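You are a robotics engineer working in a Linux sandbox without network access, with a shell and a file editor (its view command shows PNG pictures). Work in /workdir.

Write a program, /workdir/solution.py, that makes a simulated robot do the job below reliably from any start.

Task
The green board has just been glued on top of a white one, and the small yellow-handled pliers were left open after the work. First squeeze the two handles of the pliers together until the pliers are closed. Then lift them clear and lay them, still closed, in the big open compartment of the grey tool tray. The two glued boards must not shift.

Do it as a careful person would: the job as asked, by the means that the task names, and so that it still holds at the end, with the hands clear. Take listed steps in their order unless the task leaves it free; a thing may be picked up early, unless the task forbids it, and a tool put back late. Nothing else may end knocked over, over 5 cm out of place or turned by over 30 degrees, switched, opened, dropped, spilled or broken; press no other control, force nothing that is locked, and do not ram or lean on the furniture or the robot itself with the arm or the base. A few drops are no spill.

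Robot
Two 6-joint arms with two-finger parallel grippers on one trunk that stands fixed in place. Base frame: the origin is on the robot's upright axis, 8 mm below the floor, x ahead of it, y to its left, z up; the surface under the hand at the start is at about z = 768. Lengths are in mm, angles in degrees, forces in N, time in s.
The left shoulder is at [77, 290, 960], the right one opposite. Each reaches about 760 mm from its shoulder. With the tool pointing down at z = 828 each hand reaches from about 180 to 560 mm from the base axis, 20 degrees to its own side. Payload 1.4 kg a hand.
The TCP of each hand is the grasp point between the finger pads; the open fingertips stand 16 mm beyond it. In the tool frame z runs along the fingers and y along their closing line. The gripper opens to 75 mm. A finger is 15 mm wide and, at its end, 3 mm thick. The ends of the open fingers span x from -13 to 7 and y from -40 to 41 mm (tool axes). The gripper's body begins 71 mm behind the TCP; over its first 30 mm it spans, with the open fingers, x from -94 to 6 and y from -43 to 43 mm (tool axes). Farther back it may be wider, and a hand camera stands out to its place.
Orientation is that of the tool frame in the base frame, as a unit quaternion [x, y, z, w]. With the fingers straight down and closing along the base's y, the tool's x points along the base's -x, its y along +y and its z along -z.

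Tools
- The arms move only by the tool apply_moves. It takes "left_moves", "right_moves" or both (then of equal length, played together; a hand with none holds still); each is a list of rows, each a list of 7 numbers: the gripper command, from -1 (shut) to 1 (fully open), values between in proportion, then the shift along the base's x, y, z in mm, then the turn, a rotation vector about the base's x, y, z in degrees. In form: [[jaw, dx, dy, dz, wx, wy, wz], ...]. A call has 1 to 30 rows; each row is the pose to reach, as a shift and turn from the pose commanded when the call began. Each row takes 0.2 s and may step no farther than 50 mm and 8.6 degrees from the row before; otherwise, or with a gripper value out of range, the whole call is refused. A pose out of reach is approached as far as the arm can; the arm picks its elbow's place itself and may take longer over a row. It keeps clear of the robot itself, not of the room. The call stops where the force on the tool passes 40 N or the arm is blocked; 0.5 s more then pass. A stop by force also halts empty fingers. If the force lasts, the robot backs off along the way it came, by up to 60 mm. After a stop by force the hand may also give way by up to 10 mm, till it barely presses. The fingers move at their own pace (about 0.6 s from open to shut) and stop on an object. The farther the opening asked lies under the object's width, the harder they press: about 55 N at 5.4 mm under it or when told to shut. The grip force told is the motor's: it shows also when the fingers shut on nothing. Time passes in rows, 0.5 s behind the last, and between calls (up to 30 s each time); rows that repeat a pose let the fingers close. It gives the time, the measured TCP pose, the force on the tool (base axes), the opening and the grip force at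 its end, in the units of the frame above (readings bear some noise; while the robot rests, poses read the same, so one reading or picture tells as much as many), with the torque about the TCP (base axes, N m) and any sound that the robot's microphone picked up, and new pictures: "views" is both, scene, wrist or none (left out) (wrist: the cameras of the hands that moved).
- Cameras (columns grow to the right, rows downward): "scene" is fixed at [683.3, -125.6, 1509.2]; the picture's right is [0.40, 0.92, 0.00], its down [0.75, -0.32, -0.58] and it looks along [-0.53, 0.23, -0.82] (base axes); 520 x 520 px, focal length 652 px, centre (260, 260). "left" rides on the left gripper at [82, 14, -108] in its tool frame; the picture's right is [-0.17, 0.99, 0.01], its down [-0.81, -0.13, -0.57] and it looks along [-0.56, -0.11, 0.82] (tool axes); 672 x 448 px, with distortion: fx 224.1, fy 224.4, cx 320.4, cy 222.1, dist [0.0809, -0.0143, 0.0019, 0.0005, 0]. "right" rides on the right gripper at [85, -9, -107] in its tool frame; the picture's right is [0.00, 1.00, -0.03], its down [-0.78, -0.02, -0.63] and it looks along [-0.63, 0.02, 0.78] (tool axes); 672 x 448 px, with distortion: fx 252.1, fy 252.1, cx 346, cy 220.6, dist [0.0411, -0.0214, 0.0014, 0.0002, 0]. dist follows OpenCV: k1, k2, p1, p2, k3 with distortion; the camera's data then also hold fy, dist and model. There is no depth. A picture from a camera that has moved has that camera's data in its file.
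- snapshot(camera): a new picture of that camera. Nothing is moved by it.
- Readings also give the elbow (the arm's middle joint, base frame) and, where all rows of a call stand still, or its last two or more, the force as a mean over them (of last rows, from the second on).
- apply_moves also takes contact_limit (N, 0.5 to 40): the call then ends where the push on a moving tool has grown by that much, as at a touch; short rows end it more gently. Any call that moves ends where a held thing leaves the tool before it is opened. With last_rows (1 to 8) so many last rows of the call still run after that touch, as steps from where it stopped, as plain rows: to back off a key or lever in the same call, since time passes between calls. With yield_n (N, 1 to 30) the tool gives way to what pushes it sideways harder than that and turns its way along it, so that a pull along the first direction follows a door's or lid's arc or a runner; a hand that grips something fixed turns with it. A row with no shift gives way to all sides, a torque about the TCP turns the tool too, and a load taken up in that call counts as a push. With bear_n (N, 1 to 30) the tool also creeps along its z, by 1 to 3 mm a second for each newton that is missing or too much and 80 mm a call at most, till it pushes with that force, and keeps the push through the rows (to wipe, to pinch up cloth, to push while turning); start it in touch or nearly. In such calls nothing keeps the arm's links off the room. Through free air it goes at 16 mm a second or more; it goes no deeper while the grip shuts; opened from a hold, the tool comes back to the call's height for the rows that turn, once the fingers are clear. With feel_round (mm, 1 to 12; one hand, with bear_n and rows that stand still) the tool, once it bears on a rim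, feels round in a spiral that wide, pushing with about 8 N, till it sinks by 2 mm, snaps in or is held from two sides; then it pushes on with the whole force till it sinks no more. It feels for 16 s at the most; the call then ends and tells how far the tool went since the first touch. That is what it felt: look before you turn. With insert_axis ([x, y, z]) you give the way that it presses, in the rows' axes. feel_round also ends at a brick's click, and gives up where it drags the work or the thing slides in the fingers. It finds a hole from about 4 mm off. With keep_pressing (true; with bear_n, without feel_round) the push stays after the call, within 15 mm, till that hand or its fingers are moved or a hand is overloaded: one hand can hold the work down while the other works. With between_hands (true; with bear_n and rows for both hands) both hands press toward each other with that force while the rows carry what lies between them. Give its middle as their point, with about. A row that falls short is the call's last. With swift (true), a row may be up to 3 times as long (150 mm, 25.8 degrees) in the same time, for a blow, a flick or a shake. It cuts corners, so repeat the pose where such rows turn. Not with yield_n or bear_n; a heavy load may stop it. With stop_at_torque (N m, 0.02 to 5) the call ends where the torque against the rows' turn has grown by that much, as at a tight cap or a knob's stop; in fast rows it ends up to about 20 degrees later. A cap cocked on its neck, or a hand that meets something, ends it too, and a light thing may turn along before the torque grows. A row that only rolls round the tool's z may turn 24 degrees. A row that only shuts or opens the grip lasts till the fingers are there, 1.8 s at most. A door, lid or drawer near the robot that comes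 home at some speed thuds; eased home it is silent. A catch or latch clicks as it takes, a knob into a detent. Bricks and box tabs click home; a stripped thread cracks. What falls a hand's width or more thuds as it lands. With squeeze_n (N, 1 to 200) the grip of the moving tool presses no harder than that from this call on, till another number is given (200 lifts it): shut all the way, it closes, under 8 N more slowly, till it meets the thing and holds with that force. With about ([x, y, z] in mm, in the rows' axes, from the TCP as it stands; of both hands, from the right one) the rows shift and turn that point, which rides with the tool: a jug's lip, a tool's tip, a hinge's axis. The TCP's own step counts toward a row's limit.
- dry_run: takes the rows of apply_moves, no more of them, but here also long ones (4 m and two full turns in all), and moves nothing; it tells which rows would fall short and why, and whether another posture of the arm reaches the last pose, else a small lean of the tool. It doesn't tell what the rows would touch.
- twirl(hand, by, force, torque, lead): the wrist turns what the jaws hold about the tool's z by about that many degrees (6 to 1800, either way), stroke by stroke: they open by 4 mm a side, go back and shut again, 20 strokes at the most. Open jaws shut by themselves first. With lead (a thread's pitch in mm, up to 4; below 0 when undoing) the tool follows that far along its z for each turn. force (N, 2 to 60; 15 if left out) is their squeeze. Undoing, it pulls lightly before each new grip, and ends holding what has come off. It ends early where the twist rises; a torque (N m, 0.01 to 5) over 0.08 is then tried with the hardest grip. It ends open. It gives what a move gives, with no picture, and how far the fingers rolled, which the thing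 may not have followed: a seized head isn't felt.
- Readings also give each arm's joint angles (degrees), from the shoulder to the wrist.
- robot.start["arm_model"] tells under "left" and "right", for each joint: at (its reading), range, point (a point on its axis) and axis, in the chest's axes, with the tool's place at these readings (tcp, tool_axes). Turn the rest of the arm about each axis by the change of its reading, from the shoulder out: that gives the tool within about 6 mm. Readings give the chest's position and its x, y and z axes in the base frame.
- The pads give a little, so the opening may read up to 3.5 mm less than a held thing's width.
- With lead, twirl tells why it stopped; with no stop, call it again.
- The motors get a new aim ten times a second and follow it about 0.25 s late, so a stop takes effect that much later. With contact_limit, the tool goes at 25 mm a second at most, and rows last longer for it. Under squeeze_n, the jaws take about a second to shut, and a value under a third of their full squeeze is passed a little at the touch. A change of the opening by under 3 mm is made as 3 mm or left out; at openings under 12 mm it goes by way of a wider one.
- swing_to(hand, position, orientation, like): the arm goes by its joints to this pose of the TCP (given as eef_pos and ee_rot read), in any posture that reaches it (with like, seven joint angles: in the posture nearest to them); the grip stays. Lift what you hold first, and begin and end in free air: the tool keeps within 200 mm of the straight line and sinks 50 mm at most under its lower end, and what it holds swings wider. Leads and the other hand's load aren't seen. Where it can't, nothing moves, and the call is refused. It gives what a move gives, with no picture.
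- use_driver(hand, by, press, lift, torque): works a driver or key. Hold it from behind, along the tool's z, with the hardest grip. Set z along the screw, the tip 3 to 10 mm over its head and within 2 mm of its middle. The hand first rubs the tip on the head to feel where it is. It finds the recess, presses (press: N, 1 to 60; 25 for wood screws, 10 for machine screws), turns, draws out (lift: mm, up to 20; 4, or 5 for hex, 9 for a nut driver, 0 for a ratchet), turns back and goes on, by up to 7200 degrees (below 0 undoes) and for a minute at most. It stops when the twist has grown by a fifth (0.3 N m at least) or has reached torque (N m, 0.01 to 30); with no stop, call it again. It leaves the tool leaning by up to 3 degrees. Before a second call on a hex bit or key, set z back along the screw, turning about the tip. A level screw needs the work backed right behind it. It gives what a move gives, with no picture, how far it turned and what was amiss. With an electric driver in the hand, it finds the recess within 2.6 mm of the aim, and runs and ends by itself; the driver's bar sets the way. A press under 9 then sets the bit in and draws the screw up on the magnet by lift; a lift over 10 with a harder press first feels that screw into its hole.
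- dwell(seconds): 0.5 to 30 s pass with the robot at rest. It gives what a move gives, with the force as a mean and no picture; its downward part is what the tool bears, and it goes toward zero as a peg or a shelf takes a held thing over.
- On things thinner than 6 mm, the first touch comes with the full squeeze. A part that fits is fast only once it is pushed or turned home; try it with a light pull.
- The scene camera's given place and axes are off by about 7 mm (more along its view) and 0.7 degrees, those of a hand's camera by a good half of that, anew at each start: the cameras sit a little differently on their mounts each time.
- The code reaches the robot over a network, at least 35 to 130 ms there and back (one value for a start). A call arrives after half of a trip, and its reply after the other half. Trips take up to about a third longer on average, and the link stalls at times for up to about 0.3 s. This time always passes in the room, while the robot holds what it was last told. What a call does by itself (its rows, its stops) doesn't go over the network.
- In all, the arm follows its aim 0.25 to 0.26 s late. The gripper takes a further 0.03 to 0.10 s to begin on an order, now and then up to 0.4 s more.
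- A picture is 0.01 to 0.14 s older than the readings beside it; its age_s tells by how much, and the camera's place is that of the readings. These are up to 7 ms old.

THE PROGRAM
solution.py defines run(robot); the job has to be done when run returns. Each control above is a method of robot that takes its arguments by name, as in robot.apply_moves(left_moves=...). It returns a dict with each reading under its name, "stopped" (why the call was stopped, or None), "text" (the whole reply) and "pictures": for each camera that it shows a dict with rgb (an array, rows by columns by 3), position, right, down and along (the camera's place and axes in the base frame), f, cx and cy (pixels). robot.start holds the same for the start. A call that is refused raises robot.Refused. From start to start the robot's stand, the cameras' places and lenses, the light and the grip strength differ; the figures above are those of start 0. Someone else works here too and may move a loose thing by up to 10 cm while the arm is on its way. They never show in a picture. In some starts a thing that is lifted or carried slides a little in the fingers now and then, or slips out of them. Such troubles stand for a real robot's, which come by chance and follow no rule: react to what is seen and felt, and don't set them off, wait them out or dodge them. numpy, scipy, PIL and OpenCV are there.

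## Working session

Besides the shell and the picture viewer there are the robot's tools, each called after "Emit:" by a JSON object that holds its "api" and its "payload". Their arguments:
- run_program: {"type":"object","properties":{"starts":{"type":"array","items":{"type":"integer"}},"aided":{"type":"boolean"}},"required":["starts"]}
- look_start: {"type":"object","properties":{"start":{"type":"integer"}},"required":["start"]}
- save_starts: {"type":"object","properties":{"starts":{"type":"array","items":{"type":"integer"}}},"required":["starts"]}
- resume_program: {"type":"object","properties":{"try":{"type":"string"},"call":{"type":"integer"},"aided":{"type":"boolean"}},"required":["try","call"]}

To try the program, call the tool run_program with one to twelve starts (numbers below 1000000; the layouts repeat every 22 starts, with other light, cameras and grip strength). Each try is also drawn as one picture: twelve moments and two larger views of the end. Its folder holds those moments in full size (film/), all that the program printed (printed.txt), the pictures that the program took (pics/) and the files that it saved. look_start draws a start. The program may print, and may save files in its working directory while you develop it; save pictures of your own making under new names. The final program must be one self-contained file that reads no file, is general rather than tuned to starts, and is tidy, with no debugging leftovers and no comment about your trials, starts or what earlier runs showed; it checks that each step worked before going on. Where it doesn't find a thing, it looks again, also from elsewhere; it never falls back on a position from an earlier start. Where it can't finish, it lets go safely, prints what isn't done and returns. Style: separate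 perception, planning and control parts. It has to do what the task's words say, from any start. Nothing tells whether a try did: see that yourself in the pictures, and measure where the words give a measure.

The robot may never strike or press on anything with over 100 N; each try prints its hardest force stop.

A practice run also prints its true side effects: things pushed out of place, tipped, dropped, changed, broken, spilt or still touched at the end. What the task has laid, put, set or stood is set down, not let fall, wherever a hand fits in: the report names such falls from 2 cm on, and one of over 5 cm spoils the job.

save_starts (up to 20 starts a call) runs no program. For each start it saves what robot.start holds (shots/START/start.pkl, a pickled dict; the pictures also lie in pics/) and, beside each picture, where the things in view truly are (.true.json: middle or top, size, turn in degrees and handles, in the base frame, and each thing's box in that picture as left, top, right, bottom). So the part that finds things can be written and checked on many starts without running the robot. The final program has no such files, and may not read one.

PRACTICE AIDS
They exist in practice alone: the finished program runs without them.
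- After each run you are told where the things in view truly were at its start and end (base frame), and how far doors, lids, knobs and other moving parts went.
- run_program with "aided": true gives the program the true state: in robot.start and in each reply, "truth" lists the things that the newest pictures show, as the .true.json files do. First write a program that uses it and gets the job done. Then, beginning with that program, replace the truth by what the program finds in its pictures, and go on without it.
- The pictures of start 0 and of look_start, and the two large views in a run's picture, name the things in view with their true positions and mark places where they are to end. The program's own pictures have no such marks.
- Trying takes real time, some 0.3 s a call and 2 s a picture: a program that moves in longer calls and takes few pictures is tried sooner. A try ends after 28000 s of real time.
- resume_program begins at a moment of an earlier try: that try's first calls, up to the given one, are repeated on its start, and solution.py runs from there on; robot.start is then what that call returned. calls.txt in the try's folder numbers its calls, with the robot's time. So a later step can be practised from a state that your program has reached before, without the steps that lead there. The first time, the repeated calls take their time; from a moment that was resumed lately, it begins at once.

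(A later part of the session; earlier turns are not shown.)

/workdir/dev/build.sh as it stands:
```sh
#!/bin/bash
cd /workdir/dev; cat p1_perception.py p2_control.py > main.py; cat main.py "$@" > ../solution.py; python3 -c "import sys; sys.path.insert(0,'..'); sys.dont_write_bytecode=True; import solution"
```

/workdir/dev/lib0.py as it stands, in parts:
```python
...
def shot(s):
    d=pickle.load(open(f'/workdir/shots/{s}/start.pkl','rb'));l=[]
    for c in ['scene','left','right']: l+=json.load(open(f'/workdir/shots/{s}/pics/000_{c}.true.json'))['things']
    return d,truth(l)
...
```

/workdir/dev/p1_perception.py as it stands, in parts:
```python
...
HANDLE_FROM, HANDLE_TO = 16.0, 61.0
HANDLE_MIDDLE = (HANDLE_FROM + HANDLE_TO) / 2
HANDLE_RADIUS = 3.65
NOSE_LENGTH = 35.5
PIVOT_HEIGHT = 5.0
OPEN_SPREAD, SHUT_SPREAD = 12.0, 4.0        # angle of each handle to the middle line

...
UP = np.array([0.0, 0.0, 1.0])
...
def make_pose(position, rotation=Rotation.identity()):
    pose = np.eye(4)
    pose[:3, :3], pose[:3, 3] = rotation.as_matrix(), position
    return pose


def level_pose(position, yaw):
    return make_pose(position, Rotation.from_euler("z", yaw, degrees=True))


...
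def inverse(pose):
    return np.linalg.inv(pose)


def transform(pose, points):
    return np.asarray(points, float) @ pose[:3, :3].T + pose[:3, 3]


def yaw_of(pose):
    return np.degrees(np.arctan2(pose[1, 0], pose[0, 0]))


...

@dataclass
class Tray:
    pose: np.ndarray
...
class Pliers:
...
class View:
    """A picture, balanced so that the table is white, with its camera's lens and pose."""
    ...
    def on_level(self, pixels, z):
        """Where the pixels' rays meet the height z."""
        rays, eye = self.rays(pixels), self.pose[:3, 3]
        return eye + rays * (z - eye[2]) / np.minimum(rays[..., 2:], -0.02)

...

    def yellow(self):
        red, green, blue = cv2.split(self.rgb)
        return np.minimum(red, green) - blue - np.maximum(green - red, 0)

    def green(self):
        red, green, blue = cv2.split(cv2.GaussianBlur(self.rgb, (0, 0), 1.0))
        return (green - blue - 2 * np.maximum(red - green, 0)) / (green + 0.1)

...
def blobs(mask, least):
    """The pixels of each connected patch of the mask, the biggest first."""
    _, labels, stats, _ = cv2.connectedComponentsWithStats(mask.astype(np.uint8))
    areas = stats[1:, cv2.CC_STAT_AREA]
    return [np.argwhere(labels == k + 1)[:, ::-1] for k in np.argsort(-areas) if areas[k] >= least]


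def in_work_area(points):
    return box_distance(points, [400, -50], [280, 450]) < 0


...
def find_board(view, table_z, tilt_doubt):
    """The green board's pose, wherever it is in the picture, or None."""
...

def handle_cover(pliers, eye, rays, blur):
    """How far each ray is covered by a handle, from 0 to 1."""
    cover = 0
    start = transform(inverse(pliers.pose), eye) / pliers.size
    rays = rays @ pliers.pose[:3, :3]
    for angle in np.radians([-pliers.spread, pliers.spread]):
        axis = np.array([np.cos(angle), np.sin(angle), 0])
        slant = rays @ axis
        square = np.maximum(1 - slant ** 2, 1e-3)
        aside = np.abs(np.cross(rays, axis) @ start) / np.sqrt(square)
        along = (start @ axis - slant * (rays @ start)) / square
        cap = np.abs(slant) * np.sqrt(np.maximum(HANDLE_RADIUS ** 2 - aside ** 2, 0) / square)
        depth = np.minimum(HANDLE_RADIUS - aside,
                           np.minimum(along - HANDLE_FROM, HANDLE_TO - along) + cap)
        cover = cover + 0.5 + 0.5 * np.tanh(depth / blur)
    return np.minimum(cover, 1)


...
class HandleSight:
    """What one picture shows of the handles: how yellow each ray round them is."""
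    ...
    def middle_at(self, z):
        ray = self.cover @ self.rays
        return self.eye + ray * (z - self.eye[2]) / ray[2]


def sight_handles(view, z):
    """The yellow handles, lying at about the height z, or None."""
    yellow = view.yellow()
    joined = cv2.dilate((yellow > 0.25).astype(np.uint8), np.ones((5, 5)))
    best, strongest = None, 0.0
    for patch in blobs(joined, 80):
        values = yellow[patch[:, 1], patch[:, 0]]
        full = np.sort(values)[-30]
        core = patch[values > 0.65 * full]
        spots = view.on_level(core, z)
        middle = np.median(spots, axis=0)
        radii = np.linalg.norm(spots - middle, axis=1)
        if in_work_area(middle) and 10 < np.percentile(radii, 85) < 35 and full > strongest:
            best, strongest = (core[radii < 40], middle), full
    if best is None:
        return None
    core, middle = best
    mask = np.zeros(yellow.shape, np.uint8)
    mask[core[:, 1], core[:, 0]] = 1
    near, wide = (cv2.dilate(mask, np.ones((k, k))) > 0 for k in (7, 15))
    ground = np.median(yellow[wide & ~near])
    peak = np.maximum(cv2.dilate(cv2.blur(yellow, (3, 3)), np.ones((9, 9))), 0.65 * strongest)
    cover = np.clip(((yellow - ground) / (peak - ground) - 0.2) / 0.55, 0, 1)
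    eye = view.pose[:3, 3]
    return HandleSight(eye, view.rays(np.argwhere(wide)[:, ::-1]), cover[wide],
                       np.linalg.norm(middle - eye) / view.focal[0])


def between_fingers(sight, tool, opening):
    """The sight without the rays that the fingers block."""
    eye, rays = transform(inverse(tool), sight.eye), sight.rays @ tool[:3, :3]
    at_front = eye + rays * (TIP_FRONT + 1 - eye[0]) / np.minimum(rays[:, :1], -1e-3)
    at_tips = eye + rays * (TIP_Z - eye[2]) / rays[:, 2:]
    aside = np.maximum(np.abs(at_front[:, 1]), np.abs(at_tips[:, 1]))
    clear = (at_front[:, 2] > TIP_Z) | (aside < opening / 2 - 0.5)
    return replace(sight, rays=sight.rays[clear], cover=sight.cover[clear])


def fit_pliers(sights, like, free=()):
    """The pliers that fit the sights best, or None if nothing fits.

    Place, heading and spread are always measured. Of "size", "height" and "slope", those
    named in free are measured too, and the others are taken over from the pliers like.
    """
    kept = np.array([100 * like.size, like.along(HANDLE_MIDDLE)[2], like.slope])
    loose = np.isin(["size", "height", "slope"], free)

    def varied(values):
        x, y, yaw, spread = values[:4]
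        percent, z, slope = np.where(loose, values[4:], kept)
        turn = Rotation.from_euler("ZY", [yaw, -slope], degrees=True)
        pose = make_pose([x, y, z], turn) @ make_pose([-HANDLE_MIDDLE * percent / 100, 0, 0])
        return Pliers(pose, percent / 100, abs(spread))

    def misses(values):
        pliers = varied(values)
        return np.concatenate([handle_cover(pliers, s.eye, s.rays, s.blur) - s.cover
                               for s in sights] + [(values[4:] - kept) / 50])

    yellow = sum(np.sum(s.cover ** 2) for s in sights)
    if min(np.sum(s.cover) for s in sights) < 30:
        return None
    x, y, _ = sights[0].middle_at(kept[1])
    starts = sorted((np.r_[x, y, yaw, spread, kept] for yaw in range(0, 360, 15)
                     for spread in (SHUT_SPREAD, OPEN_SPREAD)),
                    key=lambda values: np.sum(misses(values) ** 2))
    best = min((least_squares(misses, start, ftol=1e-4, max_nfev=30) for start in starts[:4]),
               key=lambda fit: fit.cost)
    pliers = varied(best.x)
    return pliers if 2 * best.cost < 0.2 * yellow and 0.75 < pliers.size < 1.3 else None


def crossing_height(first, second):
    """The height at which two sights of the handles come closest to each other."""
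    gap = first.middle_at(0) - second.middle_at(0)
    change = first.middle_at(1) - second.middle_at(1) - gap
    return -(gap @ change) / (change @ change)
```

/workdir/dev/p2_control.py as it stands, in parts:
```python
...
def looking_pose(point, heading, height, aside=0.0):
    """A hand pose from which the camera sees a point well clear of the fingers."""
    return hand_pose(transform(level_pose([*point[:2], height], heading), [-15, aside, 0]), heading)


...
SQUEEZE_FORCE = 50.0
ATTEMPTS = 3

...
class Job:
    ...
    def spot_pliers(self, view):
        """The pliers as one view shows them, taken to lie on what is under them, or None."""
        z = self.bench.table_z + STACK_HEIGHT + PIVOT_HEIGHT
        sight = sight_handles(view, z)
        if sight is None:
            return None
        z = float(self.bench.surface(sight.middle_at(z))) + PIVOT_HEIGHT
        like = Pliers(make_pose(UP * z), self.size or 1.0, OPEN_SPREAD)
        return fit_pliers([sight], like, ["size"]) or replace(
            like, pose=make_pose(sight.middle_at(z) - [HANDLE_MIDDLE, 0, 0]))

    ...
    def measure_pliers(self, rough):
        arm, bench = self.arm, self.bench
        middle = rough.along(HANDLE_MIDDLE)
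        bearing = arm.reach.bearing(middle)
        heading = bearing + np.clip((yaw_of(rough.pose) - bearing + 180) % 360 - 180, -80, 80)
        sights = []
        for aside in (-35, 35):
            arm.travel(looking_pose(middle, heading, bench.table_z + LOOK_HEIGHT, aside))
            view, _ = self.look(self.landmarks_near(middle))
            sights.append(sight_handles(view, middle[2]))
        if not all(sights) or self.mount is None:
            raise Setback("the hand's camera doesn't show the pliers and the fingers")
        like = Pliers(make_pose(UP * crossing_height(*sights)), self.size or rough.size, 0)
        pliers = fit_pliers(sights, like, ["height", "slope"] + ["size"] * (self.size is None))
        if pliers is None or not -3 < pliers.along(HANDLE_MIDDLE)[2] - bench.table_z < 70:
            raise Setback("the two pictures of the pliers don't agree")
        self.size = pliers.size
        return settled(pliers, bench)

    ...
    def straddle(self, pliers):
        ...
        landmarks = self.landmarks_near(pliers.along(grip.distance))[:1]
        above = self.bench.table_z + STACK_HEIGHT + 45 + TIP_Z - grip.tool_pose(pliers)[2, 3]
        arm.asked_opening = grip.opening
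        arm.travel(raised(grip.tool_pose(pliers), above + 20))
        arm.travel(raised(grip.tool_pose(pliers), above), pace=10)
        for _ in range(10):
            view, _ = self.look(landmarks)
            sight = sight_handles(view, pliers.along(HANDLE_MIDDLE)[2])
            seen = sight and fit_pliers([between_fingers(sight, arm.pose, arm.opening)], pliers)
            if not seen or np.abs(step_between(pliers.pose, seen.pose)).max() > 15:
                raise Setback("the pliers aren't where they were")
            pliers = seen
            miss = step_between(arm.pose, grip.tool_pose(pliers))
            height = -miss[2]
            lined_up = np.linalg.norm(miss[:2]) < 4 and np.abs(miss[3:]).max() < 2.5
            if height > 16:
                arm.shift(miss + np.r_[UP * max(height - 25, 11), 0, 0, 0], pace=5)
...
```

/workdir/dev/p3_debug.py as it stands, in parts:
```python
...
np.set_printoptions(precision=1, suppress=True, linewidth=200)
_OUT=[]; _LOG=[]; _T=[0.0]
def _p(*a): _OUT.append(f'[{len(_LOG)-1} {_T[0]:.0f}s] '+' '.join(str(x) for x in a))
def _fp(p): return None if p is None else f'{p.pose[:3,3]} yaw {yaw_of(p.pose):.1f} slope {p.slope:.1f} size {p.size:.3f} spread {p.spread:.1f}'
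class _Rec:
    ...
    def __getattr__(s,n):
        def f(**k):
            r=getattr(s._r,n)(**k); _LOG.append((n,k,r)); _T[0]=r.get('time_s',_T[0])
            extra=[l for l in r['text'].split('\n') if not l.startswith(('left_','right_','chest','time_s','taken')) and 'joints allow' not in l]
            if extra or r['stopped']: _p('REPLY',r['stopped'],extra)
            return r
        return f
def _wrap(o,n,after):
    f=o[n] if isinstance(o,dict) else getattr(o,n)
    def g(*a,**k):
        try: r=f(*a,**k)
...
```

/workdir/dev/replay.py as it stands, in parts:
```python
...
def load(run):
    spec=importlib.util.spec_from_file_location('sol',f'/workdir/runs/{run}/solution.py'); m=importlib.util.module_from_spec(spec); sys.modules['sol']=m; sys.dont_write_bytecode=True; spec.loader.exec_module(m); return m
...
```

View /tmp/a.png

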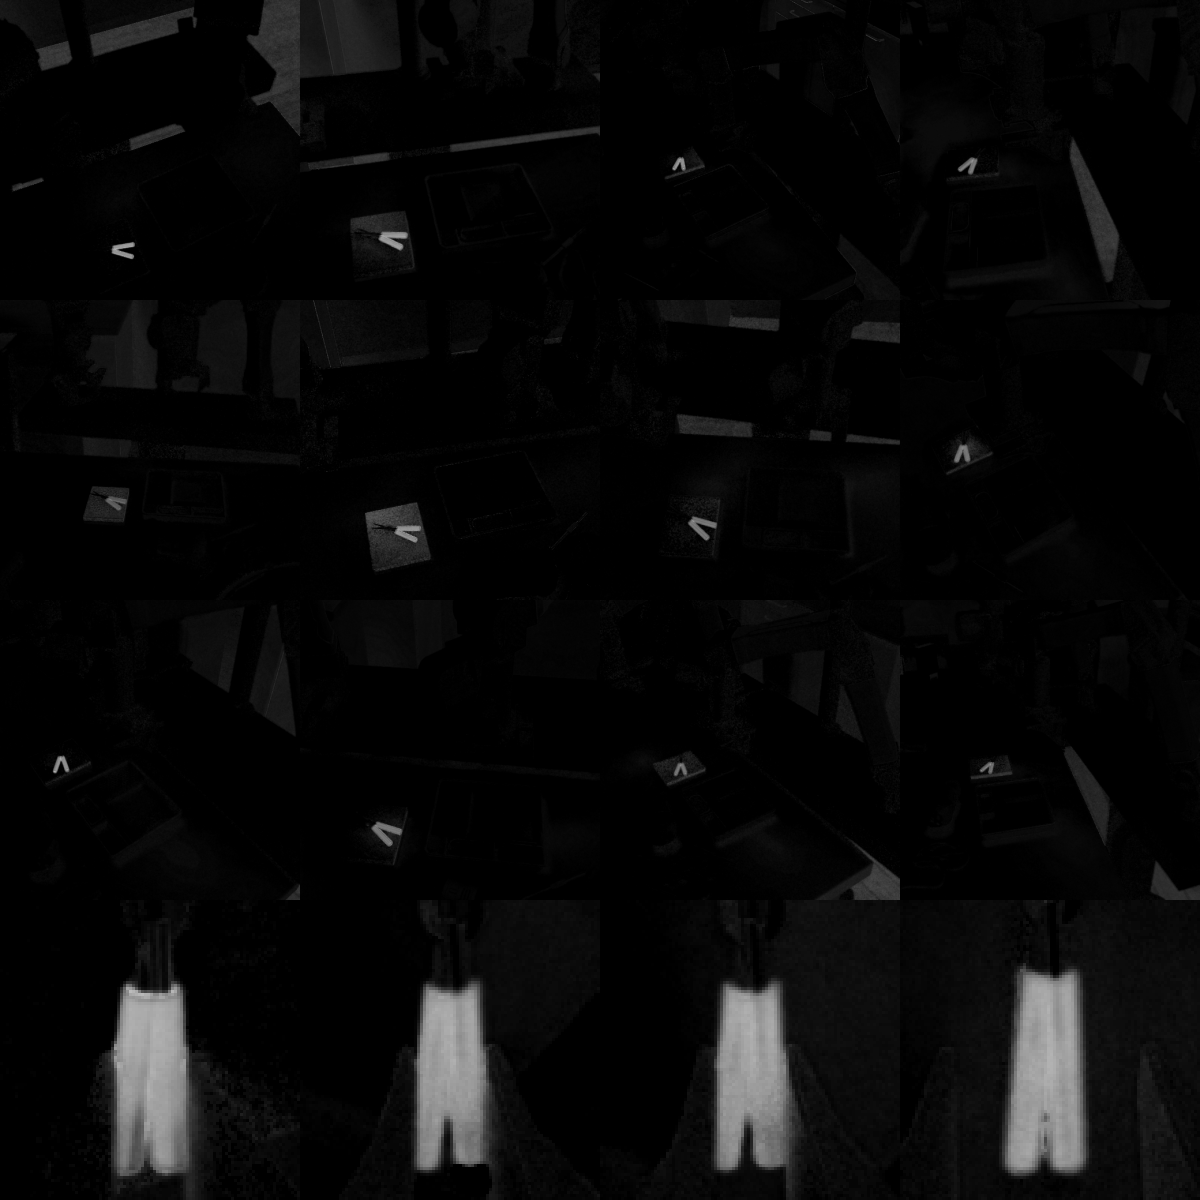

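```bash
cd /workdir/dev && python3 - <<'E'
p=open('p1_perception.py').read()
a=p.index("    def yellow(self):"); b=p.index("    def green(self):")
p=p[:a]+'''    def yellow(self, dimness=0.08):
        """How yellow each pixel is, whatever its shade, down to about this brightness."""
        red, green, blue = cv2.split(self.rgb)
        return ((np.minimum(red, green) - blue - 2 * np.maximum(green - red, 0))
                / (np.maximum(red, green) + dimness))

'''+p[b:]
a=p.index("def handle_cover("); b=p.index("@dataclass\nclass HandleSight")
p=p[:a]+'''def handle_cover(pliers, sight, radius):
    """How far each ray of a sight is covered by the side of a handle, from 0 to 1."""
    cover = 0
    start = transform(inverse(pliers.pose), sight.eye) / pliers.size
    rays = sight.rays @ pliers.pose[:3, :3]
    for angle in np.radians([-pliers.spread, pliers.spread]):
        axis = np.array([np.cos(angle), np.sin(angle), 0])
        slant = rays @ axis
        square = np.maximum(1 - slant ** 2, 1e-3)
        aside = np.abs(np.cross(rays, axis) @ start) / np.sqrt(square)
        along = ((start @ axis - slant * (rays @ start)) / square
                 - slant * np.sqrt(np.maximum(radius ** 2 - aside ** 2, 0) / square))
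        depth = np.minimum(radius - aside, np.minimum(along - HANDLE_FROM, HANDLE_TO - along))
        cover = cover + 0.5 + 0.5 * np.tanh(depth / sight.blur)
    return np.minimum(cover, 1)


'''+p[b:]
a=p.index("def sight_handles("); b=p.index("def between_fingers(")
p=p[:a]+'''def sight_handles(view, z):
    """The yellow handles, lying at about the height z, or None."""
    vivid = cv2.blur(view.yellow(dimness=0.6), (5, 5))
    pixels = np.argwhere(vivid > 0.08)[:, ::-1]
    spots = view.on_level(pixels, z)
    strengths = vivid[pixels[:, 1], pixels[:, 0]] * in_work_area(spots)
    if not strengths.any():
        return None
    eye, best = view.pose[:3, 3], strengths.argmax()
    pixel_size = np.linalg.norm(spots[best] - eye) / view.focal[0]

    yellow = view.yellow()
    smooth = cv2.blur(yellow, (3, 3))
    ring = [transform(level_pose(spots[best], yaw), [60, 0, 0]) for yaw in range(0, 360, 20)]
    region = np.zeros(yellow.shape, np.uint8)
    region = cv2.fillPoly(region, [np.rint(view.pixels(ring)).astype(np.int32)], 1) > 0
    full, ground = smooth[pixels[best, 1], pixels[best, 0]], np.percentile(smooth[region], 75)
    patches = blobs(region & (smooth > 0.6 * full + 0.4 * ground), 20)
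    if full - ground < 0.12 or not patches:
        return None
    core = np.zeros(yellow.shape, np.uint8)
    for patch in patches:
        if vivid[patch[:, 1], patch[:, 0]].max() > 0.6 * strengths[best]:
            core[patch[:, 1], patch[:, 0]] = 1
    near, wide = (cv2.dilate(core, np.ones((k, k))) > 0 for k in (7, 15))
    cover = np.clip(((yellow - ground) / (np.median(smooth[core > 0]) - ground) - 0.25) / 0.55, 0, 1)
    return HandleSight(eye, view.rays(np.argwhere(wide)[:, ::-1]), (cover * near)[wide], pixel_size)


'''+p[b:]
a=p.index("def fit_pliers("); b=p.index("def crossing_height(")
p=p[:a]+'''def fit_pliers(sights, like, free=()):
    """The pliers that fit the sights best, or None if nothing fits.

    Place and heading are always measured. Of "spread", "size", "height" and "slope", those
    named in free are measured too, and the others are taken over from the pliers like.
    """
    kept = np.array([like.spread, 100 * like.size, like.along(HANDLE_MIDDLE)[2], like.slope])
    loose = np.isin(["spread", "size", "height", "slope"], free)

    def varied(values):
        x, y, yaw = values[:3]
        spread, percent, z, slope = np.where(loose, values[4:], kept)
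        turn = Rotation.from_euler("ZY", [yaw, -slope], degrees=True)
        pose = make_pose([x, y, z], turn) @ make_pose([-HANDLE_MIDDLE * percent / 100, 0, 0])
        return Pliers(pose, percent / 100, abs(spread))

    def misses(values):
        pliers, radius = varied(values), values[3]          # blur makes handles look thicker
        return np.concatenate([handle_cover(pliers, s, radius) - s.cover for s in sights]
                              + [(values[4:] - kept) / 50, [2 * (radius - HANDLE_RADIUS)]])

    if min(np.sum(s.cover) for s in sights) < 30:
        return None
    x, y, _ = sights[0].middle_at(kept[2])
    starts = sorted((np.r_[x, y, yaw, HANDLE_RADIUS, spread, kept[1:]] for yaw in range(0, 360, 15)
                     for spread in ((SHUT_SPREAD, OPEN_SPREAD) if loose[0] else kept[:1])),
                    key=lambda values: np.sum(misses(values) ** 2))
    starts = [start + turn * np.eye(8)[2] for start in starts[:2] for turn in (0, 180)]
    best = min((least_squares(misses, start, ftol=1e-4, max_nfev=30) for start in starts),
               key=lambda fit: fit.cost)
    pliers = varied(best.x)
    pliers.dbg = best.x[3], 2 * best.cost / sum(np.sum(s.cover ** 2) for s in sights)
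    fits = 2 * best.cost < 0.2 * sum(np.sum(s.cover ** 2) for s in sights)
    return pliers if fits and 0.75 < pliers.size < 1.3 else None


'''+p[b:]
p=p.replace("OPEN_SPREAD, SHUT_SPREAD = 12.0, 4.0 ","OPEN_SPREAD, SHUT_SPREAD = 13.0, 5.0 ")
open('p1_perception.py','w').write(p)
E
./build.sh p3_debug.py
cat > t6.py <<'E'
from main import *
import pickle,lib0,time
np.set_printoptions(precision=2,suppress=True,linewidth=200)
run='/workdir/runs/009_start0/'
L=pickle.load(open(run+'log.pkl','rb')); rec=pickle.load(open(run+'rec.pkl','rb'))
def fp(p): return None if p is None else np.r_[p.along(HANDLE_MIDDLE),yaw_of(p.pose),p.slope,p.size*100,p.spread,p.dbg]
def V(i,j=None):
    v=View(L[i][2]['pictures']['right']); v.pose=rec[j or i]['cam']; return v
for pair,z in (((6,8),799.3),((54,56),778.5),((99,101),778.5)):
    S=[sight_handles(V(i),z) for i in pair]; like=Pliers(make_pose(UP*z),.923,0)
    print(pair,fp(fit_pliers(S,like,['spread','height','size','slope'])))
for i,z in ((6,799.3),(11,799.3),(15,799.3),(23,799.3),(54,778.5),(63,778.5),(76,778.5)):
    print(i,fp(fit_pliers([sight_handles(V(i),z)],Pliers(make_pose(UP*z),.923,0),['spread','size'])))
for i,j in ((26,28),(28,28),(30,28),(33,28)):
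    z=rec[j]['tool'][2,3]-12.7
    print('held',i,fp(fit_pliers([between_fingers(sight_handles(V(i,j),z),rec[j]['tool'],13.2)],Pliers(make_pose(UP*z),.94,5),['slope'])))
out=[]
for s in range(40):
    d,T=lib0.shot(s); row=[]
    for c in ('scene','right'):
        v=View(d['pictures'][c]); B=find_board(v,765,3); v.pose=level_pose(B[:3,3],yaw_of(B))@inverse(B)@v.pose; z=B[2,3]+5
        t0=time.time(); sg=sight_handles(v,z); p=sg and fit_pliers([sg],Pliers(make_pose(UP*z),1,13),['spread','size'])
        row+=[0]*5 if p is None else [(yaw_of(p.pose)-yaw_of(B))%180,*fp(p)[5:]]
    out.append(row)
out=np.array(out); print(np.hstack([out[:20],out[20:]])); print(np.median(out,0),time.time()-t0)
E
python3 t6.py
```

```text
(6, 8) [420.54 -68.11 798.9   63.4    1.44  94.15  12.56   4.65   0.03]
(54, 56) [329.54 121.72 779.72 -56.46   0.25  90.77   4.75   4.14   0.01]
(99, 101) [330.4  122.33 779.77 -57.43   0.07  90.89   4.78   4.08   0.01]
6 [420.53 -68.34 799.3   63.33   0.    94.9   12.45   4.52   0.03]
11 [420.35 -68.18 799.3   63.31   0.    95.07  12.41   4.54   0.02]
15 [420.26 -68.43 799.3   63.37   0.    95.44  12.31   4.32   0.02]
23 [420.31 -68.41 799.3   63.36   0.    95.53  12.28   4.23   0.02]
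54 [330.28 121.65 778.5  -56.48   0.    90.86   4.77   4.11   0.01]
63 [329.96 121.42 778.5  -56.03   0.    93.02   4.6    4.22   0.01]
76 [330.09 121.37 778.5  -56.23   0.    93.11   4.65   4.12   0.01]
held 26 [417.6  -70.58 812.78  61.22  -1.2   94.     5.     4.11   0.03]
held 28 [417.1  -70.85 812.78  62.51  -2.77  94.     5.     4.23   0.02]
held 30 [416.96 -70.67 812.78  63.89  -3.18  94.     5.     3.65   0.01]
held 33 [416.99 -70.6  812.78  63.84  -2.57  94.     5.     3.7    0.01]
[[ 63.11  95.29  12.71   4.43   0.04  63.91  97.99  11.97   4.84   0.06  63.37  97.46  12.63   4.64   0.04  64.01  98.66  12.16   5.07   0.07]
 [ 63.44 101.4   12.5    4.92   0.04  63.85  98.27  12.04   5.38   0.09  63.22 111.59  12.58   4.58   0.05  63.82 105.21  12.4    5.25   0.09]
 [ 63.5  120.21  11.7    4.18   0.09  63.91 101.49  12.32   5.13   0.07  63.47  98.16  12.65   4.54   0.04  62.59 100.18  11.72   5.27   0.1 ]
 [ 63.36 113.41  12.15   4.51   0.07  37.45 111.38   5.71   4.53   0.19  63.21 102.57  12.56   4.42   0.05  64.07 100.56  11.88   5.09   0.07]
 [ 64.37 111.26  12.84   4.75   0.07   0.     0.     0.     0.     0.    63.57 106.64  12.69   4.39   0.06  64.1  103.98  12.14   5.23   0.09]
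 [ 63.39  94.04  13.12   4.63   0.05  64.25  93.8   12.49   5.1    0.08  63.68 104.25  12.87   4.82   0.04  64.04 101.23  12.37   5.36   0.1 ]
 [ 63.67 111.18  12.79   4.59   0.04  63.01 105.86  12.38   5.14   0.07  63.2  109.03  12.79   4.41   0.04  64.   104.93  12.24   5.     0.06]
 [ 63.04 112.94  12.24   4.81   0.06  63.79 101.88  12.17   5.65   0.1   62.89 109.53  12.04   4.56   0.06  63.79  95.15  12.24   5.44   0.08]
 [ 63.66 118.88  12.12   3.93   0.07  63.97 104.85  12.35   4.81   0.06  63.72 120.9   12.23   4.14   0.07  78.77 103.84   2.38   3.86   0.08]
 [ 63.6  115.57  12.53   4.59   0.05  64.17 109.17  12.3    5.26   0.07  63.45 121.58  11.63   4.2    0.08  64.07 100.43  12.32   5.15   0.06]
 [ 63.32 118.81  12.11   4.2    0.06  63.31 102.06  12.2    4.63   0.08  64.4  105.39  12.71   4.79   0.08  63.7  104.32  12.29   5.19   0.08]
 [ 64.58 116.81  12.05   4.08   0.09  64.16 104.78  11.72   5.36   0.12  63.31 109.91  12.75   4.76   0.08  63.82 108.25  12.34   4.88   0.07]
 [ 63.18  99.82  12.6    4.75   0.05  64.27 100.81  12.06   5.28   0.1   63.58 104.06  12.63   4.69   0.04  64.28 101.11  12.4    5.62   0.11]
 [ 63.68 107.51  12.8    4.74   0.04  63.39 102.81  12.54   5.28   0.06  63.29 106.54  12.44   4.46   0.05  75.57  85.84   3.38   4.05   0.06]
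 [ 63.93 100.92  12.42   5.     0.06  63.64 100.16  12.26   5.13   0.06  63.03  98.96  12.6    4.72   0.05  63.51  98.    12.2    4.52   0.05]
 [ 63.41 105.24  12.71   4.52   0.05  64.06 105.86  12.2    5.15   0.08  63.42 104.63  12.84   4.64   0.05   0.     0.     0.     0.     0.  ]
 [ 63.33  98.53  12.7    4.61   0.04  75.82  79.64   3.15   3.67   0.05  63.5  100.8   12.91   4.37   0.05  64.11 101.11  12.21   5.     0.07]
 [ 63.07 104.89  12.7    4.95   0.07  64.32  98.29  12.31   5.39   0.06  63.95 101.92  13.15   4.7    0.05  64.21 102.62  12.53   4.97   0.06]
 [ 62.9  116.39  11.85   4.28   0.09  64.42  98.2   12.09   5.4    0.11  62.81  96.46  12.95   4.35   0.04  62.78 103.37  11.66   5.45   0.1 ]
 [ 62.81 104.62  12.74   4.7    0.05   0.     0.     0.     0.     0.    63.76 104.    12.66   4.41   0.05  63.51  98.66  12.24   5.23   0.05]]
[ 63.41 105.31  12.64   4.58   0.05  63.94 101.11  12.2    5.14   0.07] 0.14386868476867676
```

```bash
cd /workdir/dev && python3 - <<'E'
p=open('p1_perception.py').read()
p=p.replace('''        along = ((start @ axis - slant * (rays @ start)) / square
                 - slant * np.sqrt(np.maximum(radius ** 2 - aside ** 2, 0) / square))
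        depth = np.minimum(radius - aside, np.minimum(along - HANDLE_FROM, HANDLE_TO - along))
''','''        along = (start @ axis - slant * (rays @ start)) / square
        bulge = slant * np.sqrt(np.maximum(radius ** 2 - aside ** 2, 0) / square)
        depth = np.min([radius - aside, along - bulge - HANDLE_FROM,
                        HANDLE_TO - along + np.abs(bulge)], axis=0)
''').replace("covered by the side of a handle","covered by a handle")
p=p.replace("HANDLE_RADIUS = 3.65","HANDLE_RADIUS = 4.0").replace("= 13.0, 5.0 ","= 12.5, 4.5 ")
open('p1_perception.py','w').write(p)
c=open('p2_control.py').read()
c=c.replace('fit_pliers([sight], like, ["size"])','fit_pliers([sight], like, ["spread", "size"])')
c=c.replace('["height", "slope"] + ["size"] * (self.size is None)','["spread", "size", "height", "slope"]')
c=c.replace('arm.opening)], pliers)','arm.opening)], pliers, ["spread", "size"])')
c=c.replace("[-15, aside, 0]","[-22, aside, 0]").replace("ATTEMPTS = 3","ATTEMPTS = 5")
open('p2_control.py','w').write(c)
d=open('p3_debug.py').read()
d=d.replace("spread {p.spread:.1f}'","spread {p.spread:.1f} '+('r%.1f c%.2f'%p.dbg if hasattr(p,'dbg') else '')")
d=d.replace("            if extra or r['stopped']: _p('REPLY',r['stopped'],extra)\n","""            if extra or r['stopped']: _p('REPLY',r['stopped'],extra)
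            for t in r.get('truth') or []:
                if 'middle' in t:
                    m=np.r_[t['middle'],t.get('turn',0) if isinstance(t.get('turn',0),float) else 0]
                    if np.abs(m-_SEEN.setdefault(t['name'],m)).max()>0.6: _p('TRUTH',t['name'],m); _SEEN[t['name']]=m
""").replace("_OUT=[];","_SEEN={}; _OUT=[];")
open('p3_debug.py','w').write(d)
E
./build.sh p3_debug.py; python3 -c "
import pickle;L=pickle.load(open('/workdir/runs/009_start0/log.pkl','rb'));print([t for t in L[30][2]['truth'] if 'plier' in t['name']])"
```

```text
[{'name': 'small pliers', 'centre': [334.0, 139.0, 816.0], 'size': [63.0, 77.0, 11.0], 'yaw': 68.0, 'tilt': 2, 'foot_top_z': [809.0, 824.0]}, {'name': 'pliers handle', 'centre': [342.0, 136.0, 817.0], 'moves': 'turns', 'axis': [0.0, 0.04, 1.0], 'pivot': [328.0, 153.0, 816.0], 'now': -16.0, 'shut_open': [-16.0, 3.0]}]
```

Emit:
{"api": "run_program", "payload": {"starts": [1,2,3,4,5,6,7,8], "aided": true}}

```text
start 1: the program ran to its end; ended at 81 s after 59 calls; force stops 0; side effects: none; picture: runs/010_start1/film.png
truly, at the start (base frame, mm): small pliers middle [388.0, -116.0, 794.0], turned -180.0 degrees; pliers handle middle [382.0, -106.0, 795.0], turned to 0.0 degrees (shut -16.0, open 3.0); grey tool tray top [315.0, 115.0, 769.0], turned -180.0 degrees; green printed cover middle [388.0, -116.0, 784.0], turned -180.0 degrees; white printed plaque middle [388.0, -116.0, 772.0], turned -180.0 degrees; grey tool tray middle [337.0, 83.0, 779.0], turned -180.0 degrees; blue screwdriver middle [372.0, 112.0, 778.0], turned -180.0 degrees; white yarn skein middle [519.0, 51.0, 805.0], turned -11.0 degrees; crochet hook middle [446.0, 200.0, 769.0], turned -180.0 degrees;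 white yarn length middle [529.0, 211.0, 774.0]; white printed bracket middle [649.0, -274.0, 788.0], turned -180.0 degrees; tweezer leg middle [587.0, 113.0, 771.0], turned to -0.0 degrees (shut 0.0, open 6.0); hex driver middle [608.0, 197.0, 772.0], turned -180.0 degrees
truly, at the end (base frame, mm): small pliers middle [328.0, 126.0, 774.0], turned -116.0 degrees; pliers handle middle [320.0, 129.0, 775.0], turned to -16.0 degrees (shut -16.0, open 3.0); grey tool tray top [315.0, 115.0, 769.0], turned -180.0 degrees; green printed cover middle [388.0, -116.0, 784.0], turned -180.0 degrees; white printed plaque middle [388.0, -116.0, 772.0], turned -180.0 degrees; grey tool tray middle [337.0, 83.0, 779.0], turned -180.0 degrees; blue screwdriver middle [372.0, 112.0, 778.0], turned -180.0 degrees; crochet hook middle [446.0, 200.0, 769.0], turned -180.0 degrees; white yarn skein middle [519.0, 51.0, 805.0], turned -11.0 degrees; white yarn length middle [529.0, 211.0, 774.0]; tweezer leg middle [587.0, 113.0, 771.0], turned to -0.0 degrees (shut 0.0, open 6.0); black tweezers middle [589.0, 119.0, 773.0], turned -180.0 degrees; hex driver middle [608.0, 197.0, 772.0], turned -180.0 degrees
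truly, parts that move: pliers handle turns from -16 (shut) to 3 (open) degrees: 0 at the start, -16 to 0 on the way, -16 at the end; tweezer leg turns from 0 (shut) to 6 (open) degrees: -0 at the start, -0 to -0 on the way, -0 at the end
Done: the pliers lie closed in the tray's big compartment.

start 2: the program ran to its end; ended at 84 s after 58 calls; force stops 0; side effects: none; picture: runs/010_start2/film.png
truly, at the start (base frame, mm): small pliers middle [354.0, -228.0, 780.0], turned 174.0 degrees; pliers handle middle [349.0, -216.0, 781.0], turned to -0.0 degrees (shut -16.0, open 3.0); grey tool tray top [309.0, 2.0, 755.0], turned 179.0 degrees; green printed cover middle [354.0, -228.0, 770.0], turned 174.0 degrees; white printed plaque middle [354.0, -228.0, 758.0], turned 174.0 degrees; grey tool tray middle [331.0, -31.0, 765.0], turned 179.0 degrees; blue screwdriver middle [365.0, 1.0, 763.0], turned 174.0 degrees; crochet hook middle [448.0, 79.0, 755.0], turned 174.0 degrees; white yarn skein middle [504.0, -77.0, 791.0], turned -17.0 degrees; white yarn length middle [518.0, 82.0, 760.0]; yarn end middle [539.0, -140.0, 758.0]; tweezer leg middle [578.0, -23.0, 756.0], turned to -0.0 degrees (shut 0.0, open 6.0); black tweezers middle [580.0, -17.0, 758.0], turned 174.0 degrees; hex driver middle [608.0, 58.0, 757.0], turned 174.0 degrees; white printed bracket middle [595.0, -415.0, 774.0], turned 174.0 degrees
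truly, at the end (base frame, mm): small pliers middle [319.0, 10.0, 760.0], turned -176.0 degrees; pliers handle middle [319.0, 19.0, 761.0], turned to -16.0 degrees (shut -16.0, open 3.0); grey tool tray top [309.0, 2.0, 755.0], turned 179.0 degrees; green printed cover middle [354.0, -228.0, 770.0], turned 174.0 degrees; white printed plaque middle [354.0, -228.0, 758.0], turned 174.0 degrees; blue screwdriver middle [365.0, 1.0, 763.0], turned 174.0 degrees; grey tool tray middle [331.0, -31.0, 765.0], turned 179.0 degrees; crochet hook middle [448.0, 79.0, 755.0], turned 174.0 degrees; white yarn skein middle [504.0, -77.0, 791.0], turned -17.0 degrees; white yarn length middle [518.0, 82.0, 760.0]; tweezer leg middle [578.0, -23.0, 756.0], turned to -0.0 degrees (shut 0.0, open 6.0); black tweezers middle [580.0, -17.0, 758.0], turned 174.0 degrees; yarn end middle [539.0, -140.0, 758.0]; hex driver middle [608.0, 58.0, 757.0], turned 174.0 degrees
truly, parts that move: pliers handle turns from -16 (shut) to 3 (open) degrees: -0 at the start, -16 to -0 on the way, -16 at the end; tweezer leg turns from 0 (shut) to 6 (open) degrees: -0 at the start, -0 to -0 on the way, -0 at the end
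Done: the pliers lie closed in the tray's big compartment.

start 3: the program ran to its end; ended at 86 s after 62 calls; force stops 0; side effects: none; picture: runs/010_start3/film.png
truly, at the start (base frame, mm): small pliers middle [417.0, -161.0, 792.0], turned 175.0 degrees; pliers handle middle [412.0, -150.0, 793.0], turned to -0.0 degrees (shut -16.0, open 3.0); grey tool tray top [365.0, 76.0, 767.0], turned 175.0 degrees; green printed cover middle [417.0, -161.0, 782.0], turned 175.0 degrees; white printed plaque middle [417.0, -161.0, 770.0], turned 175.0 degrees; grey tool tray middle [384.0, 41.0, 777.0], turned 175.0 degrees; blue screwdriver middle [422.0, 68.0, 775.0], turned 175.0 degrees; crochet hook middle [503.0, 148.0, 767.0], turned 175.0 degrees; white yarn skein middle [562.0, -7.0, 803.0], turned -16.0 degrees; white yarn length middle [572.0, 151.0, 771.0]; yarn end middle [599.0, -69.0, 770.0]; white printed bracket middle [662.0, -343.0, 786.0], turned 175.0 degrees; tweezer leg middle [636.0, 49.0, 768.0], turned to -0.0 degrees (shut 0.0, open 6.0)
truly, at the end (base frame, mm): small pliers middle [357.0, 70.0, 772.0], turned 171.0 degrees; pliers handle middle [359.0, 79.0, 773.0], turned to -16.0 degrees (shut -16.0, open 3.0); grey tool tray top [365.0, 76.0, 767.0], turned 175.0 degrees; green printed cover middle [412.0, -160.0, 782.0], turned 176.0 degrees; white printed plaque middle [417.0, -161.0, 770.0], turned 175.0 degrees; blue screwdriver middle [422.0, 68.0, 775.0], turned 175.0 degrees; grey tool tray middle [384.0, 41.0, 777.0], turned 175.0 degrees; crochet hook middle [503.0, 148.0, 767.0], turned 175.0 degrees; white yarn skein middle [562.0, -7.0, 803.0], turned -16.0 degrees; white yarn length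 middle [572.0, 151.0, 771.0]; tweezer leg middle [636.0, 49.0, 768.0], turned to -0.0 degrees (shut 0.0, open 6.0); hex driver middle [664.0, 131.0, 769.0], turned 175.0 degrees
truly, parts that move: pliers handle turns from -16 (shut) to 3 (open) degrees: -0 at the start, -16 to -0 on the way, -16 at the end; tweezer leg turns from 0 (shut) to 6 (open) degrees: -0 at the start, -0 to -0 on the way, -0 at the end
Done: the pliers lie closed in the tray's big compartment.

start 4: the program ran to its end; ended at 84 s after 58 calls; force stops 0; side effects: none; picture: runs/010_start4/film.png
truly, at the start (base frame, mm): small pliers middle [443.0, -86.0, 793.0], turned -176.0 degrees; pliers handle middle [436.0, -75.0, 794.0], turned to -0.0 degrees (shut -16.0, open 3.0); grey tool tray top [354.0, 136.0, 767.0], turned -176.0 degrees; green printed cover middle [443.0, -86.0, 783.0], turned -176.0 degrees; white printed plaque middle [443.0, -86.0, 771.0], turned -176.0 degrees; grey tool tray middle [378.0, 105.0, 778.0], turned -176.0 degrees; blue screwdriver middle [412.0, 141.0, 776.0], turned -176.0 degrees; crochet hook middle [481.0, 233.0, 768.0], turned -176.0 degrees; white yarn skein middle [563.0, 90.0, 804.0], turned -7.0 degrees; white yarn length middle [560.0, 262.0, 772.0]; yarn end middle [609.0, 34.0, 771.0]
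truly, at the end (base frame, mm): small pliers middle [344.0, 135.0, 773.0], turned 79.0 degrees; pliers handle middle [353.0, 134.0, 774.0], turned to -16.0 degrees (shut -16.0, open 3.0); grey tool tray top [354.0, 136.0, 767.0], turned -176.0 degrees; green printed cover middle [442.0, -86.0, 783.0], turned -176.0 degrees; white printed plaque middle [443.0, -86.0, 771.0], turned -176.0 degrees; blue screwdriver middle [412.0, 141.0, 776.0], turned -176.0 degrees; grey tool tray middle [378.0, 105.0, 778.0], turned -176.0 degrees; crochet hook middle [481.0, 233.0, 768.0], turned -176.0 degrees; white yarn skein middle [563.0, 90.0, 804.0], turned -7.0 degrees; white yarn length middle [560.0, 262.0, 772.0]; tweezer leg middle [627.0, 156.0, 769.0], turned to -0.0 degrees (shut 0.0, open 6.0); black tweezers middle [628.0, 162.0, 771.0], turned -176.0 degrees; yarn end middle [609.0, 34.0, 771.0]; hex driver middle [642.0, 241.0, 770.0], turned -176.0 degrees
truly, parts that move: pliers handle turns from -16 (shut) to 3 (open) degrees: -0 at the start, -16 to -0 on the way, -16 at the end; tweezer leg turns from 0 (shut) to 6 (open) degrees: -0 at the start, -0 to -0 on the way, -0 at the end
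Done: the pliers lie closed in the tray's big compartment.

start 5: the program ran to its end; ended at 81 s after 58 calls; force stops 0; side effects: none; picture: runs/010_start5/film.png
truly, at the start (base frame, mm): small pliers middle [355.0, -150.0, 790.0], turned -176.0 degrees; pliers handle middle [349.0, -141.0, 790.0], turned to -0.0 degrees (shut -16.0, open 3.0); grey tool tray top [270.0, 75.0, 764.0], turned -176.0 degrees; green printed cover middle [355.0, -150.0, 780.0], turned -176.0 degrees; white printed plaque middle [355.0, -150.0, 768.0], turned -176.0 degrees; blue screwdriver middle [326.0, 76.0, 773.0], turned -176.0 degrees; grey tool tray middle [294.0, 45.0, 775.0], turned -176.0 degrees; crochet hook middle [396.0, 168.0, 765.0], turned -176.0 degrees; white yarn skein middle [477.0, 24.0, 801.0], turned -7.0 degrees; white yarn length middle [480.0, 188.0, 769.0]; tweezer leg middle [541.0, 90.0, 766.0], turned to -0.0 degrees (shut 0.0, open 6.0); black tweezers middle [542.0, 96.0, 768.0], turned -176.0 degrees; hex driver middle [557.0, 175.0, 768.0], turned -176.0 degrees; white printed bracket middle [625.0, -294.0, 783.0], turned -176.0 degrees
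truly, at the end (base frame, mm): small pliers middle [254.0, 73.0, 770.0], turned -172.0 degrees; pliers handle middle [253.0, 81.0, 770.0], turned to -16.0 degrees (shut -16.0, open 3.0); grey tool tray top [270.0, 75.0, 764.0], turned -176.0 degrees; green printed cover middle [355.0, -150.0, 780.0], turned -176.0 degrees; white printed plaque middle [355.0, -150.0, 768.0], turned -176.0 degrees; grey tool tray middle [294.0, 45.0, 775.0], turned -176.0 degrees; blue screwdriver middle [326.0, 76.0, 773.0], turned -176.0 degrees; crochet hook middle [396.0, 168.0, 765.0], turned -176.0 degrees; white yarn skein middle [477.0, 24.0, 801.0], turned -7.0 degrees; white yarn length middle [480.0, 188.0, 769.0]; tweezer leg middle [541.0, 90.0, 766.0], turned to -0.0 degrees (shut 0.0, open 6.0); black tweezers middle [542.0, 96.0, 768.0], turned -176.0 degrees; hex driver middle [557.0, 175.0, 768.0], turned -176.0 degrees
truly, parts that move: pliers handle turns from -16 (shut) to 3 (open) degrees: -0 at the start, -16 to -0 on the way, -16 at the end; tweezer leg turns from 0 (shut) to 6 (open) degrees: -0 at the start, -0 to -0 on the way, -0 at the end
Done: the pliers lie closed in the tray's big compartment.

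start 6: the program ran to its end; ended at 103 s after 81 calls; force stops 0; side effects: none; picture: runs/010_start6/film.png
truly, at the start (base frame, mm): small pliers middle [425.0, -133.0, 798.0], turned -175.0 degrees; pliers handle middle [417.0, -122.0, 798.0], turned to -0.0 degrees (shut -16.0, open 3.0); grey tool tray top [333.0, 89.0, 772.0], turned -175.0 degrees; green printed cover middle [425.0, -133.0, 787.0], turned -175.0 degrees; white printed plaque middle [425.0, -133.0, 775.0], turned -175.0 degrees; grey tool tray middle [357.0, 60.0, 781.0], turned -175.0 degrees; blue screwdriver middle [388.0, 91.0, 780.0], turned -175.0 degrees; crochet hook middle [456.0, 186.0, 772.0], turned -175.0 degrees; white yarn skein middle [541.0, 45.0, 808.0], turned -6.0 degrees; white yarn length middle [530.0, 218.0, 776.0]; tweezer leg middle [604.0, 112.0, 774.0], turned to -0.0 degrees (shut 0.0, open 6.0); white printed bracket middle [699.0, -269.0, 793.0], turned -175.0 degrees; hex driver middle [617.0, 198.0, 775.0], turned -175.0 degrees
truly, at the end (base frame, mm): small pliers middle [331.0, 91.0, 777.0], turned -179.0 degrees; pliers handle middle [330.0, 100.0, 778.0], turned to -16.0 degrees (shut -16.0, open 3.0); grey tool tray top [335.0, 88.0, 772.0], turned -175.0 degrees; green printed cover middle [425.0, -133.0, 787.0], turned -175.0 degrees; white printed plaque middle [425.0, -133.0, 775.0], turned -175.0 degrees; blue screwdriver middle [389.0, 91.0, 780.0], turned -175.0 degrees; grey tool tray middle [359.0, 59.0, 781.0], turned -175.0 degrees; crochet hook middle [456.0, 186.0, 772.0], turned -175.0 degrees; white yarn skein middle [541.0, 45.0, 808.0], turned -6.0 degrees; white yarn length middle [530.0, 218.0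, 776.0]; tweezer leg middle [604.0, 112.0, 774.0], turned to -0.0 degrees (shut 0.0, open 6.0); hex driver middle [617.0, 198.0, 775.0], turned -175.0 degrees
truly, parts that move: pliers handle turns from -16 (shut) to 3 (open) degrees: -0 at the start, -16 to -0 on the way, -16 at the end; tweezer leg turns from 0 (shut) to 6 (open) degrees: -0 at the start, -0 to -0 on the way, -0 at the end
Done: the pliers lie closed in the tray's big compartment.

start 7: the program ran to its end; ended at 81 s after 57 calls; force stops 0; side effects: none; picture: runs/010_start7/film.png
truly, at the start (base frame, mm): small pliers middle [375.0, -174.0, 791.0], turned 180.0 degrees; pliers handle middle [370.0, -163.0, 791.0], turned to -0.1 degrees (shut -16.0, open 3.0); grey tool tray top [306.0, 56.0, 765.0], turned 180.0 degrees; green printed cover middle [375.0, -174.0, 781.0], turned 180.0 degrees; white printed plaque middle [375.0, -174.0, 769.0], turned 180.0 degrees; grey tool tray middle [327.0, 25.0, 775.0], turned 180.0 degrees; blue screwdriver middle [360.0, 53.0, 773.0], turned 180.0 degrees; white yarn skein middle [509.0, -8.0, 801.0], turned -11.0 degrees; crochet hook middle [438.0, 141.0, 765.0], turned 180.0 degrees; yarn end middle [550.0, -68.0, 769.0]; white yarn length middle [523.0, 162.0, 769.0]; tweezer leg middle [577.0, 53.0, 767.0], turned to -0.0 degrees (shut 0.0, open 6.0); white printed bracket middle [635.0, -336.0, 784.0], turned 180.0 degrees; black tweezers middle [579.0, 59.0, 769.0], turned 179.0 degrees; hex driver middle [599.0, 136.0, 768.0], turned 180.0 degrees
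truly, at the end (base frame, mm): small pliers middle [304.0, 59.0, 771.0], turned 175.0 degrees; pliers handle middle [305.0, 68.0, 771.0], turned to -16.0 degrees (shut -16.0, open 3.0); grey tool tray top [307.0, 56.0, 765.0], turned 180.0 degrees; green printed cover middle [373.0, -173.0, 781.0], turned -180.0 degrees; white printed plaque middle [375.0, -174.0, 769.0], turned 180.0 degrees; blue screwdriver middle [360.0, 53.0, 773.0], turned 180.0 degrees; grey tool tray middle [327.0, 25.0, 775.0], turned 180.0 degrees; crochet hook middle [438.0, 141.0, 765.0], turned 180.0 degrees; white yarn skein middle [509.0, -8.0, 801.0], turned -11.0 degrees; white yarn length middle [523.0, 162.0, 769.0]; tweezer leg middle [577.0, 53.0, 767.0], turned to -0.0 degrees (shut 0.0, open 6.0); black tweezers middle [579.0, 59.0, 769.0], turned 179.0 degrees; yarn end middle [550.0, -68.0, 769.0]; hex driver middle [599.0, 136.0, 768.0], turned 180.0 degrees
truly, parts that move: pliers handle turns from -16 (shut) to 3 (open) degrees: -0.1 at the start, -16 to -0.1 on the way, -16 at the end; tweezer leg turns from 0 (shut) to 6 (open) degrees: -0 at the start, -0 to -0 on the way, -0 at the end
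Done: the pliers lie closed in the tray's big compartment.

start 8: the program ran to its end; ended at 76 s after 55 calls; force stops 0; side effects: none; picture: runs/010_start8/film.png
truly, at the start (base frame, mm): small pliers middle [377.0, -155.0, 798.0], turned -178.0 degrees; pliers handle middle [370.0, -144.0, 798.0], turned to -0.0 degrees (shut -16.0, open 3.0); grey tool tray top [299.0, 73.0, 772.0], turned -178.0 degrees; green printed cover middle [377.0, -155.0, 787.0], turned -178.0 degrees; white printed plaque middle [377.0, -155.0, 775.0], turned -178.0 degrees; grey tool tray middle [322.0, 42.0, 782.0], turned -178.0 degrees; blue screwdriver middle [354.0, 71.0, 780.0], turned -178.0 degrees; crochet hook middle [428.0, 162.0, 772.0], turned -178.0 degrees; white yarn skein middle [504.0, 15.0, 808.0], turned -9.0 degrees; white yarn length middle [518.0, 179.0, 776.0]; yarn end middle [548.0, -43.0, 775.0]; tweezer leg middle [571.0, 78.0, 773.0], turned to -0.0 degrees (shut 0.0, open 6.0); black tweezers middle [572.0, 84.0, 775.0], turned -178.0 degrees; hex driver middle [590.0, 162.0, 775.0], turned -178.0 degrees
truly, at the end (base frame, mm): small pliers middle [292.0, 68.0, 778.0], turned 176.0 degrees; pliers handle middle [292.0, 77.0, 778.0], turned to -16.0 degrees (shut -16.0, open 3.0); grey tool tray top [299.0, 73.0, 772.0], turned -178.0 degrees; green printed cover middle [377.0, -155.0, 787.0], turned -178.0 degrees; white printed plaque middle [377.0, -155.0, 775.0], turned -178.0 degrees; blue screwdriver middle [354.0, 71.0, 780.0], turned -178.0 degrees; grey tool tray middle [322.0, 42.0, 782.0], turned -178.0 degrees; crochet hook middle [428.0, 162.0, 772.0], turned -178.0 degrees; white yarn skein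 middle [504.0, 15.0, 808.0], turned -9.0 degrees; white yarn length middle [518.0, 179.0, 776.0]; tweezer leg middle [571.0, 78.0, 773.0], turned to -0.0 degrees (shut 0.0, open 6.0); black tweezers middle [572.0, 84.0, 775.0], turned -178.0 degrees; yarn end middle [548.0, -43.0, 775.0]; hex driver middle [590.0, 162.0, 775.0], turned -178.0 degrees
truly, parts that move: pliers handle turns from -16 (shut) to 3 (open) degrees: -0 at the start, -16 to -0 on the way, -16 at the end; tweezer leg turns from 0 (shut) to 6 (open) degrees: -0 at the start, -0 to -0 on the way, -0 at the end
Done: the pliers lie closed in the tray's big compartment.
```

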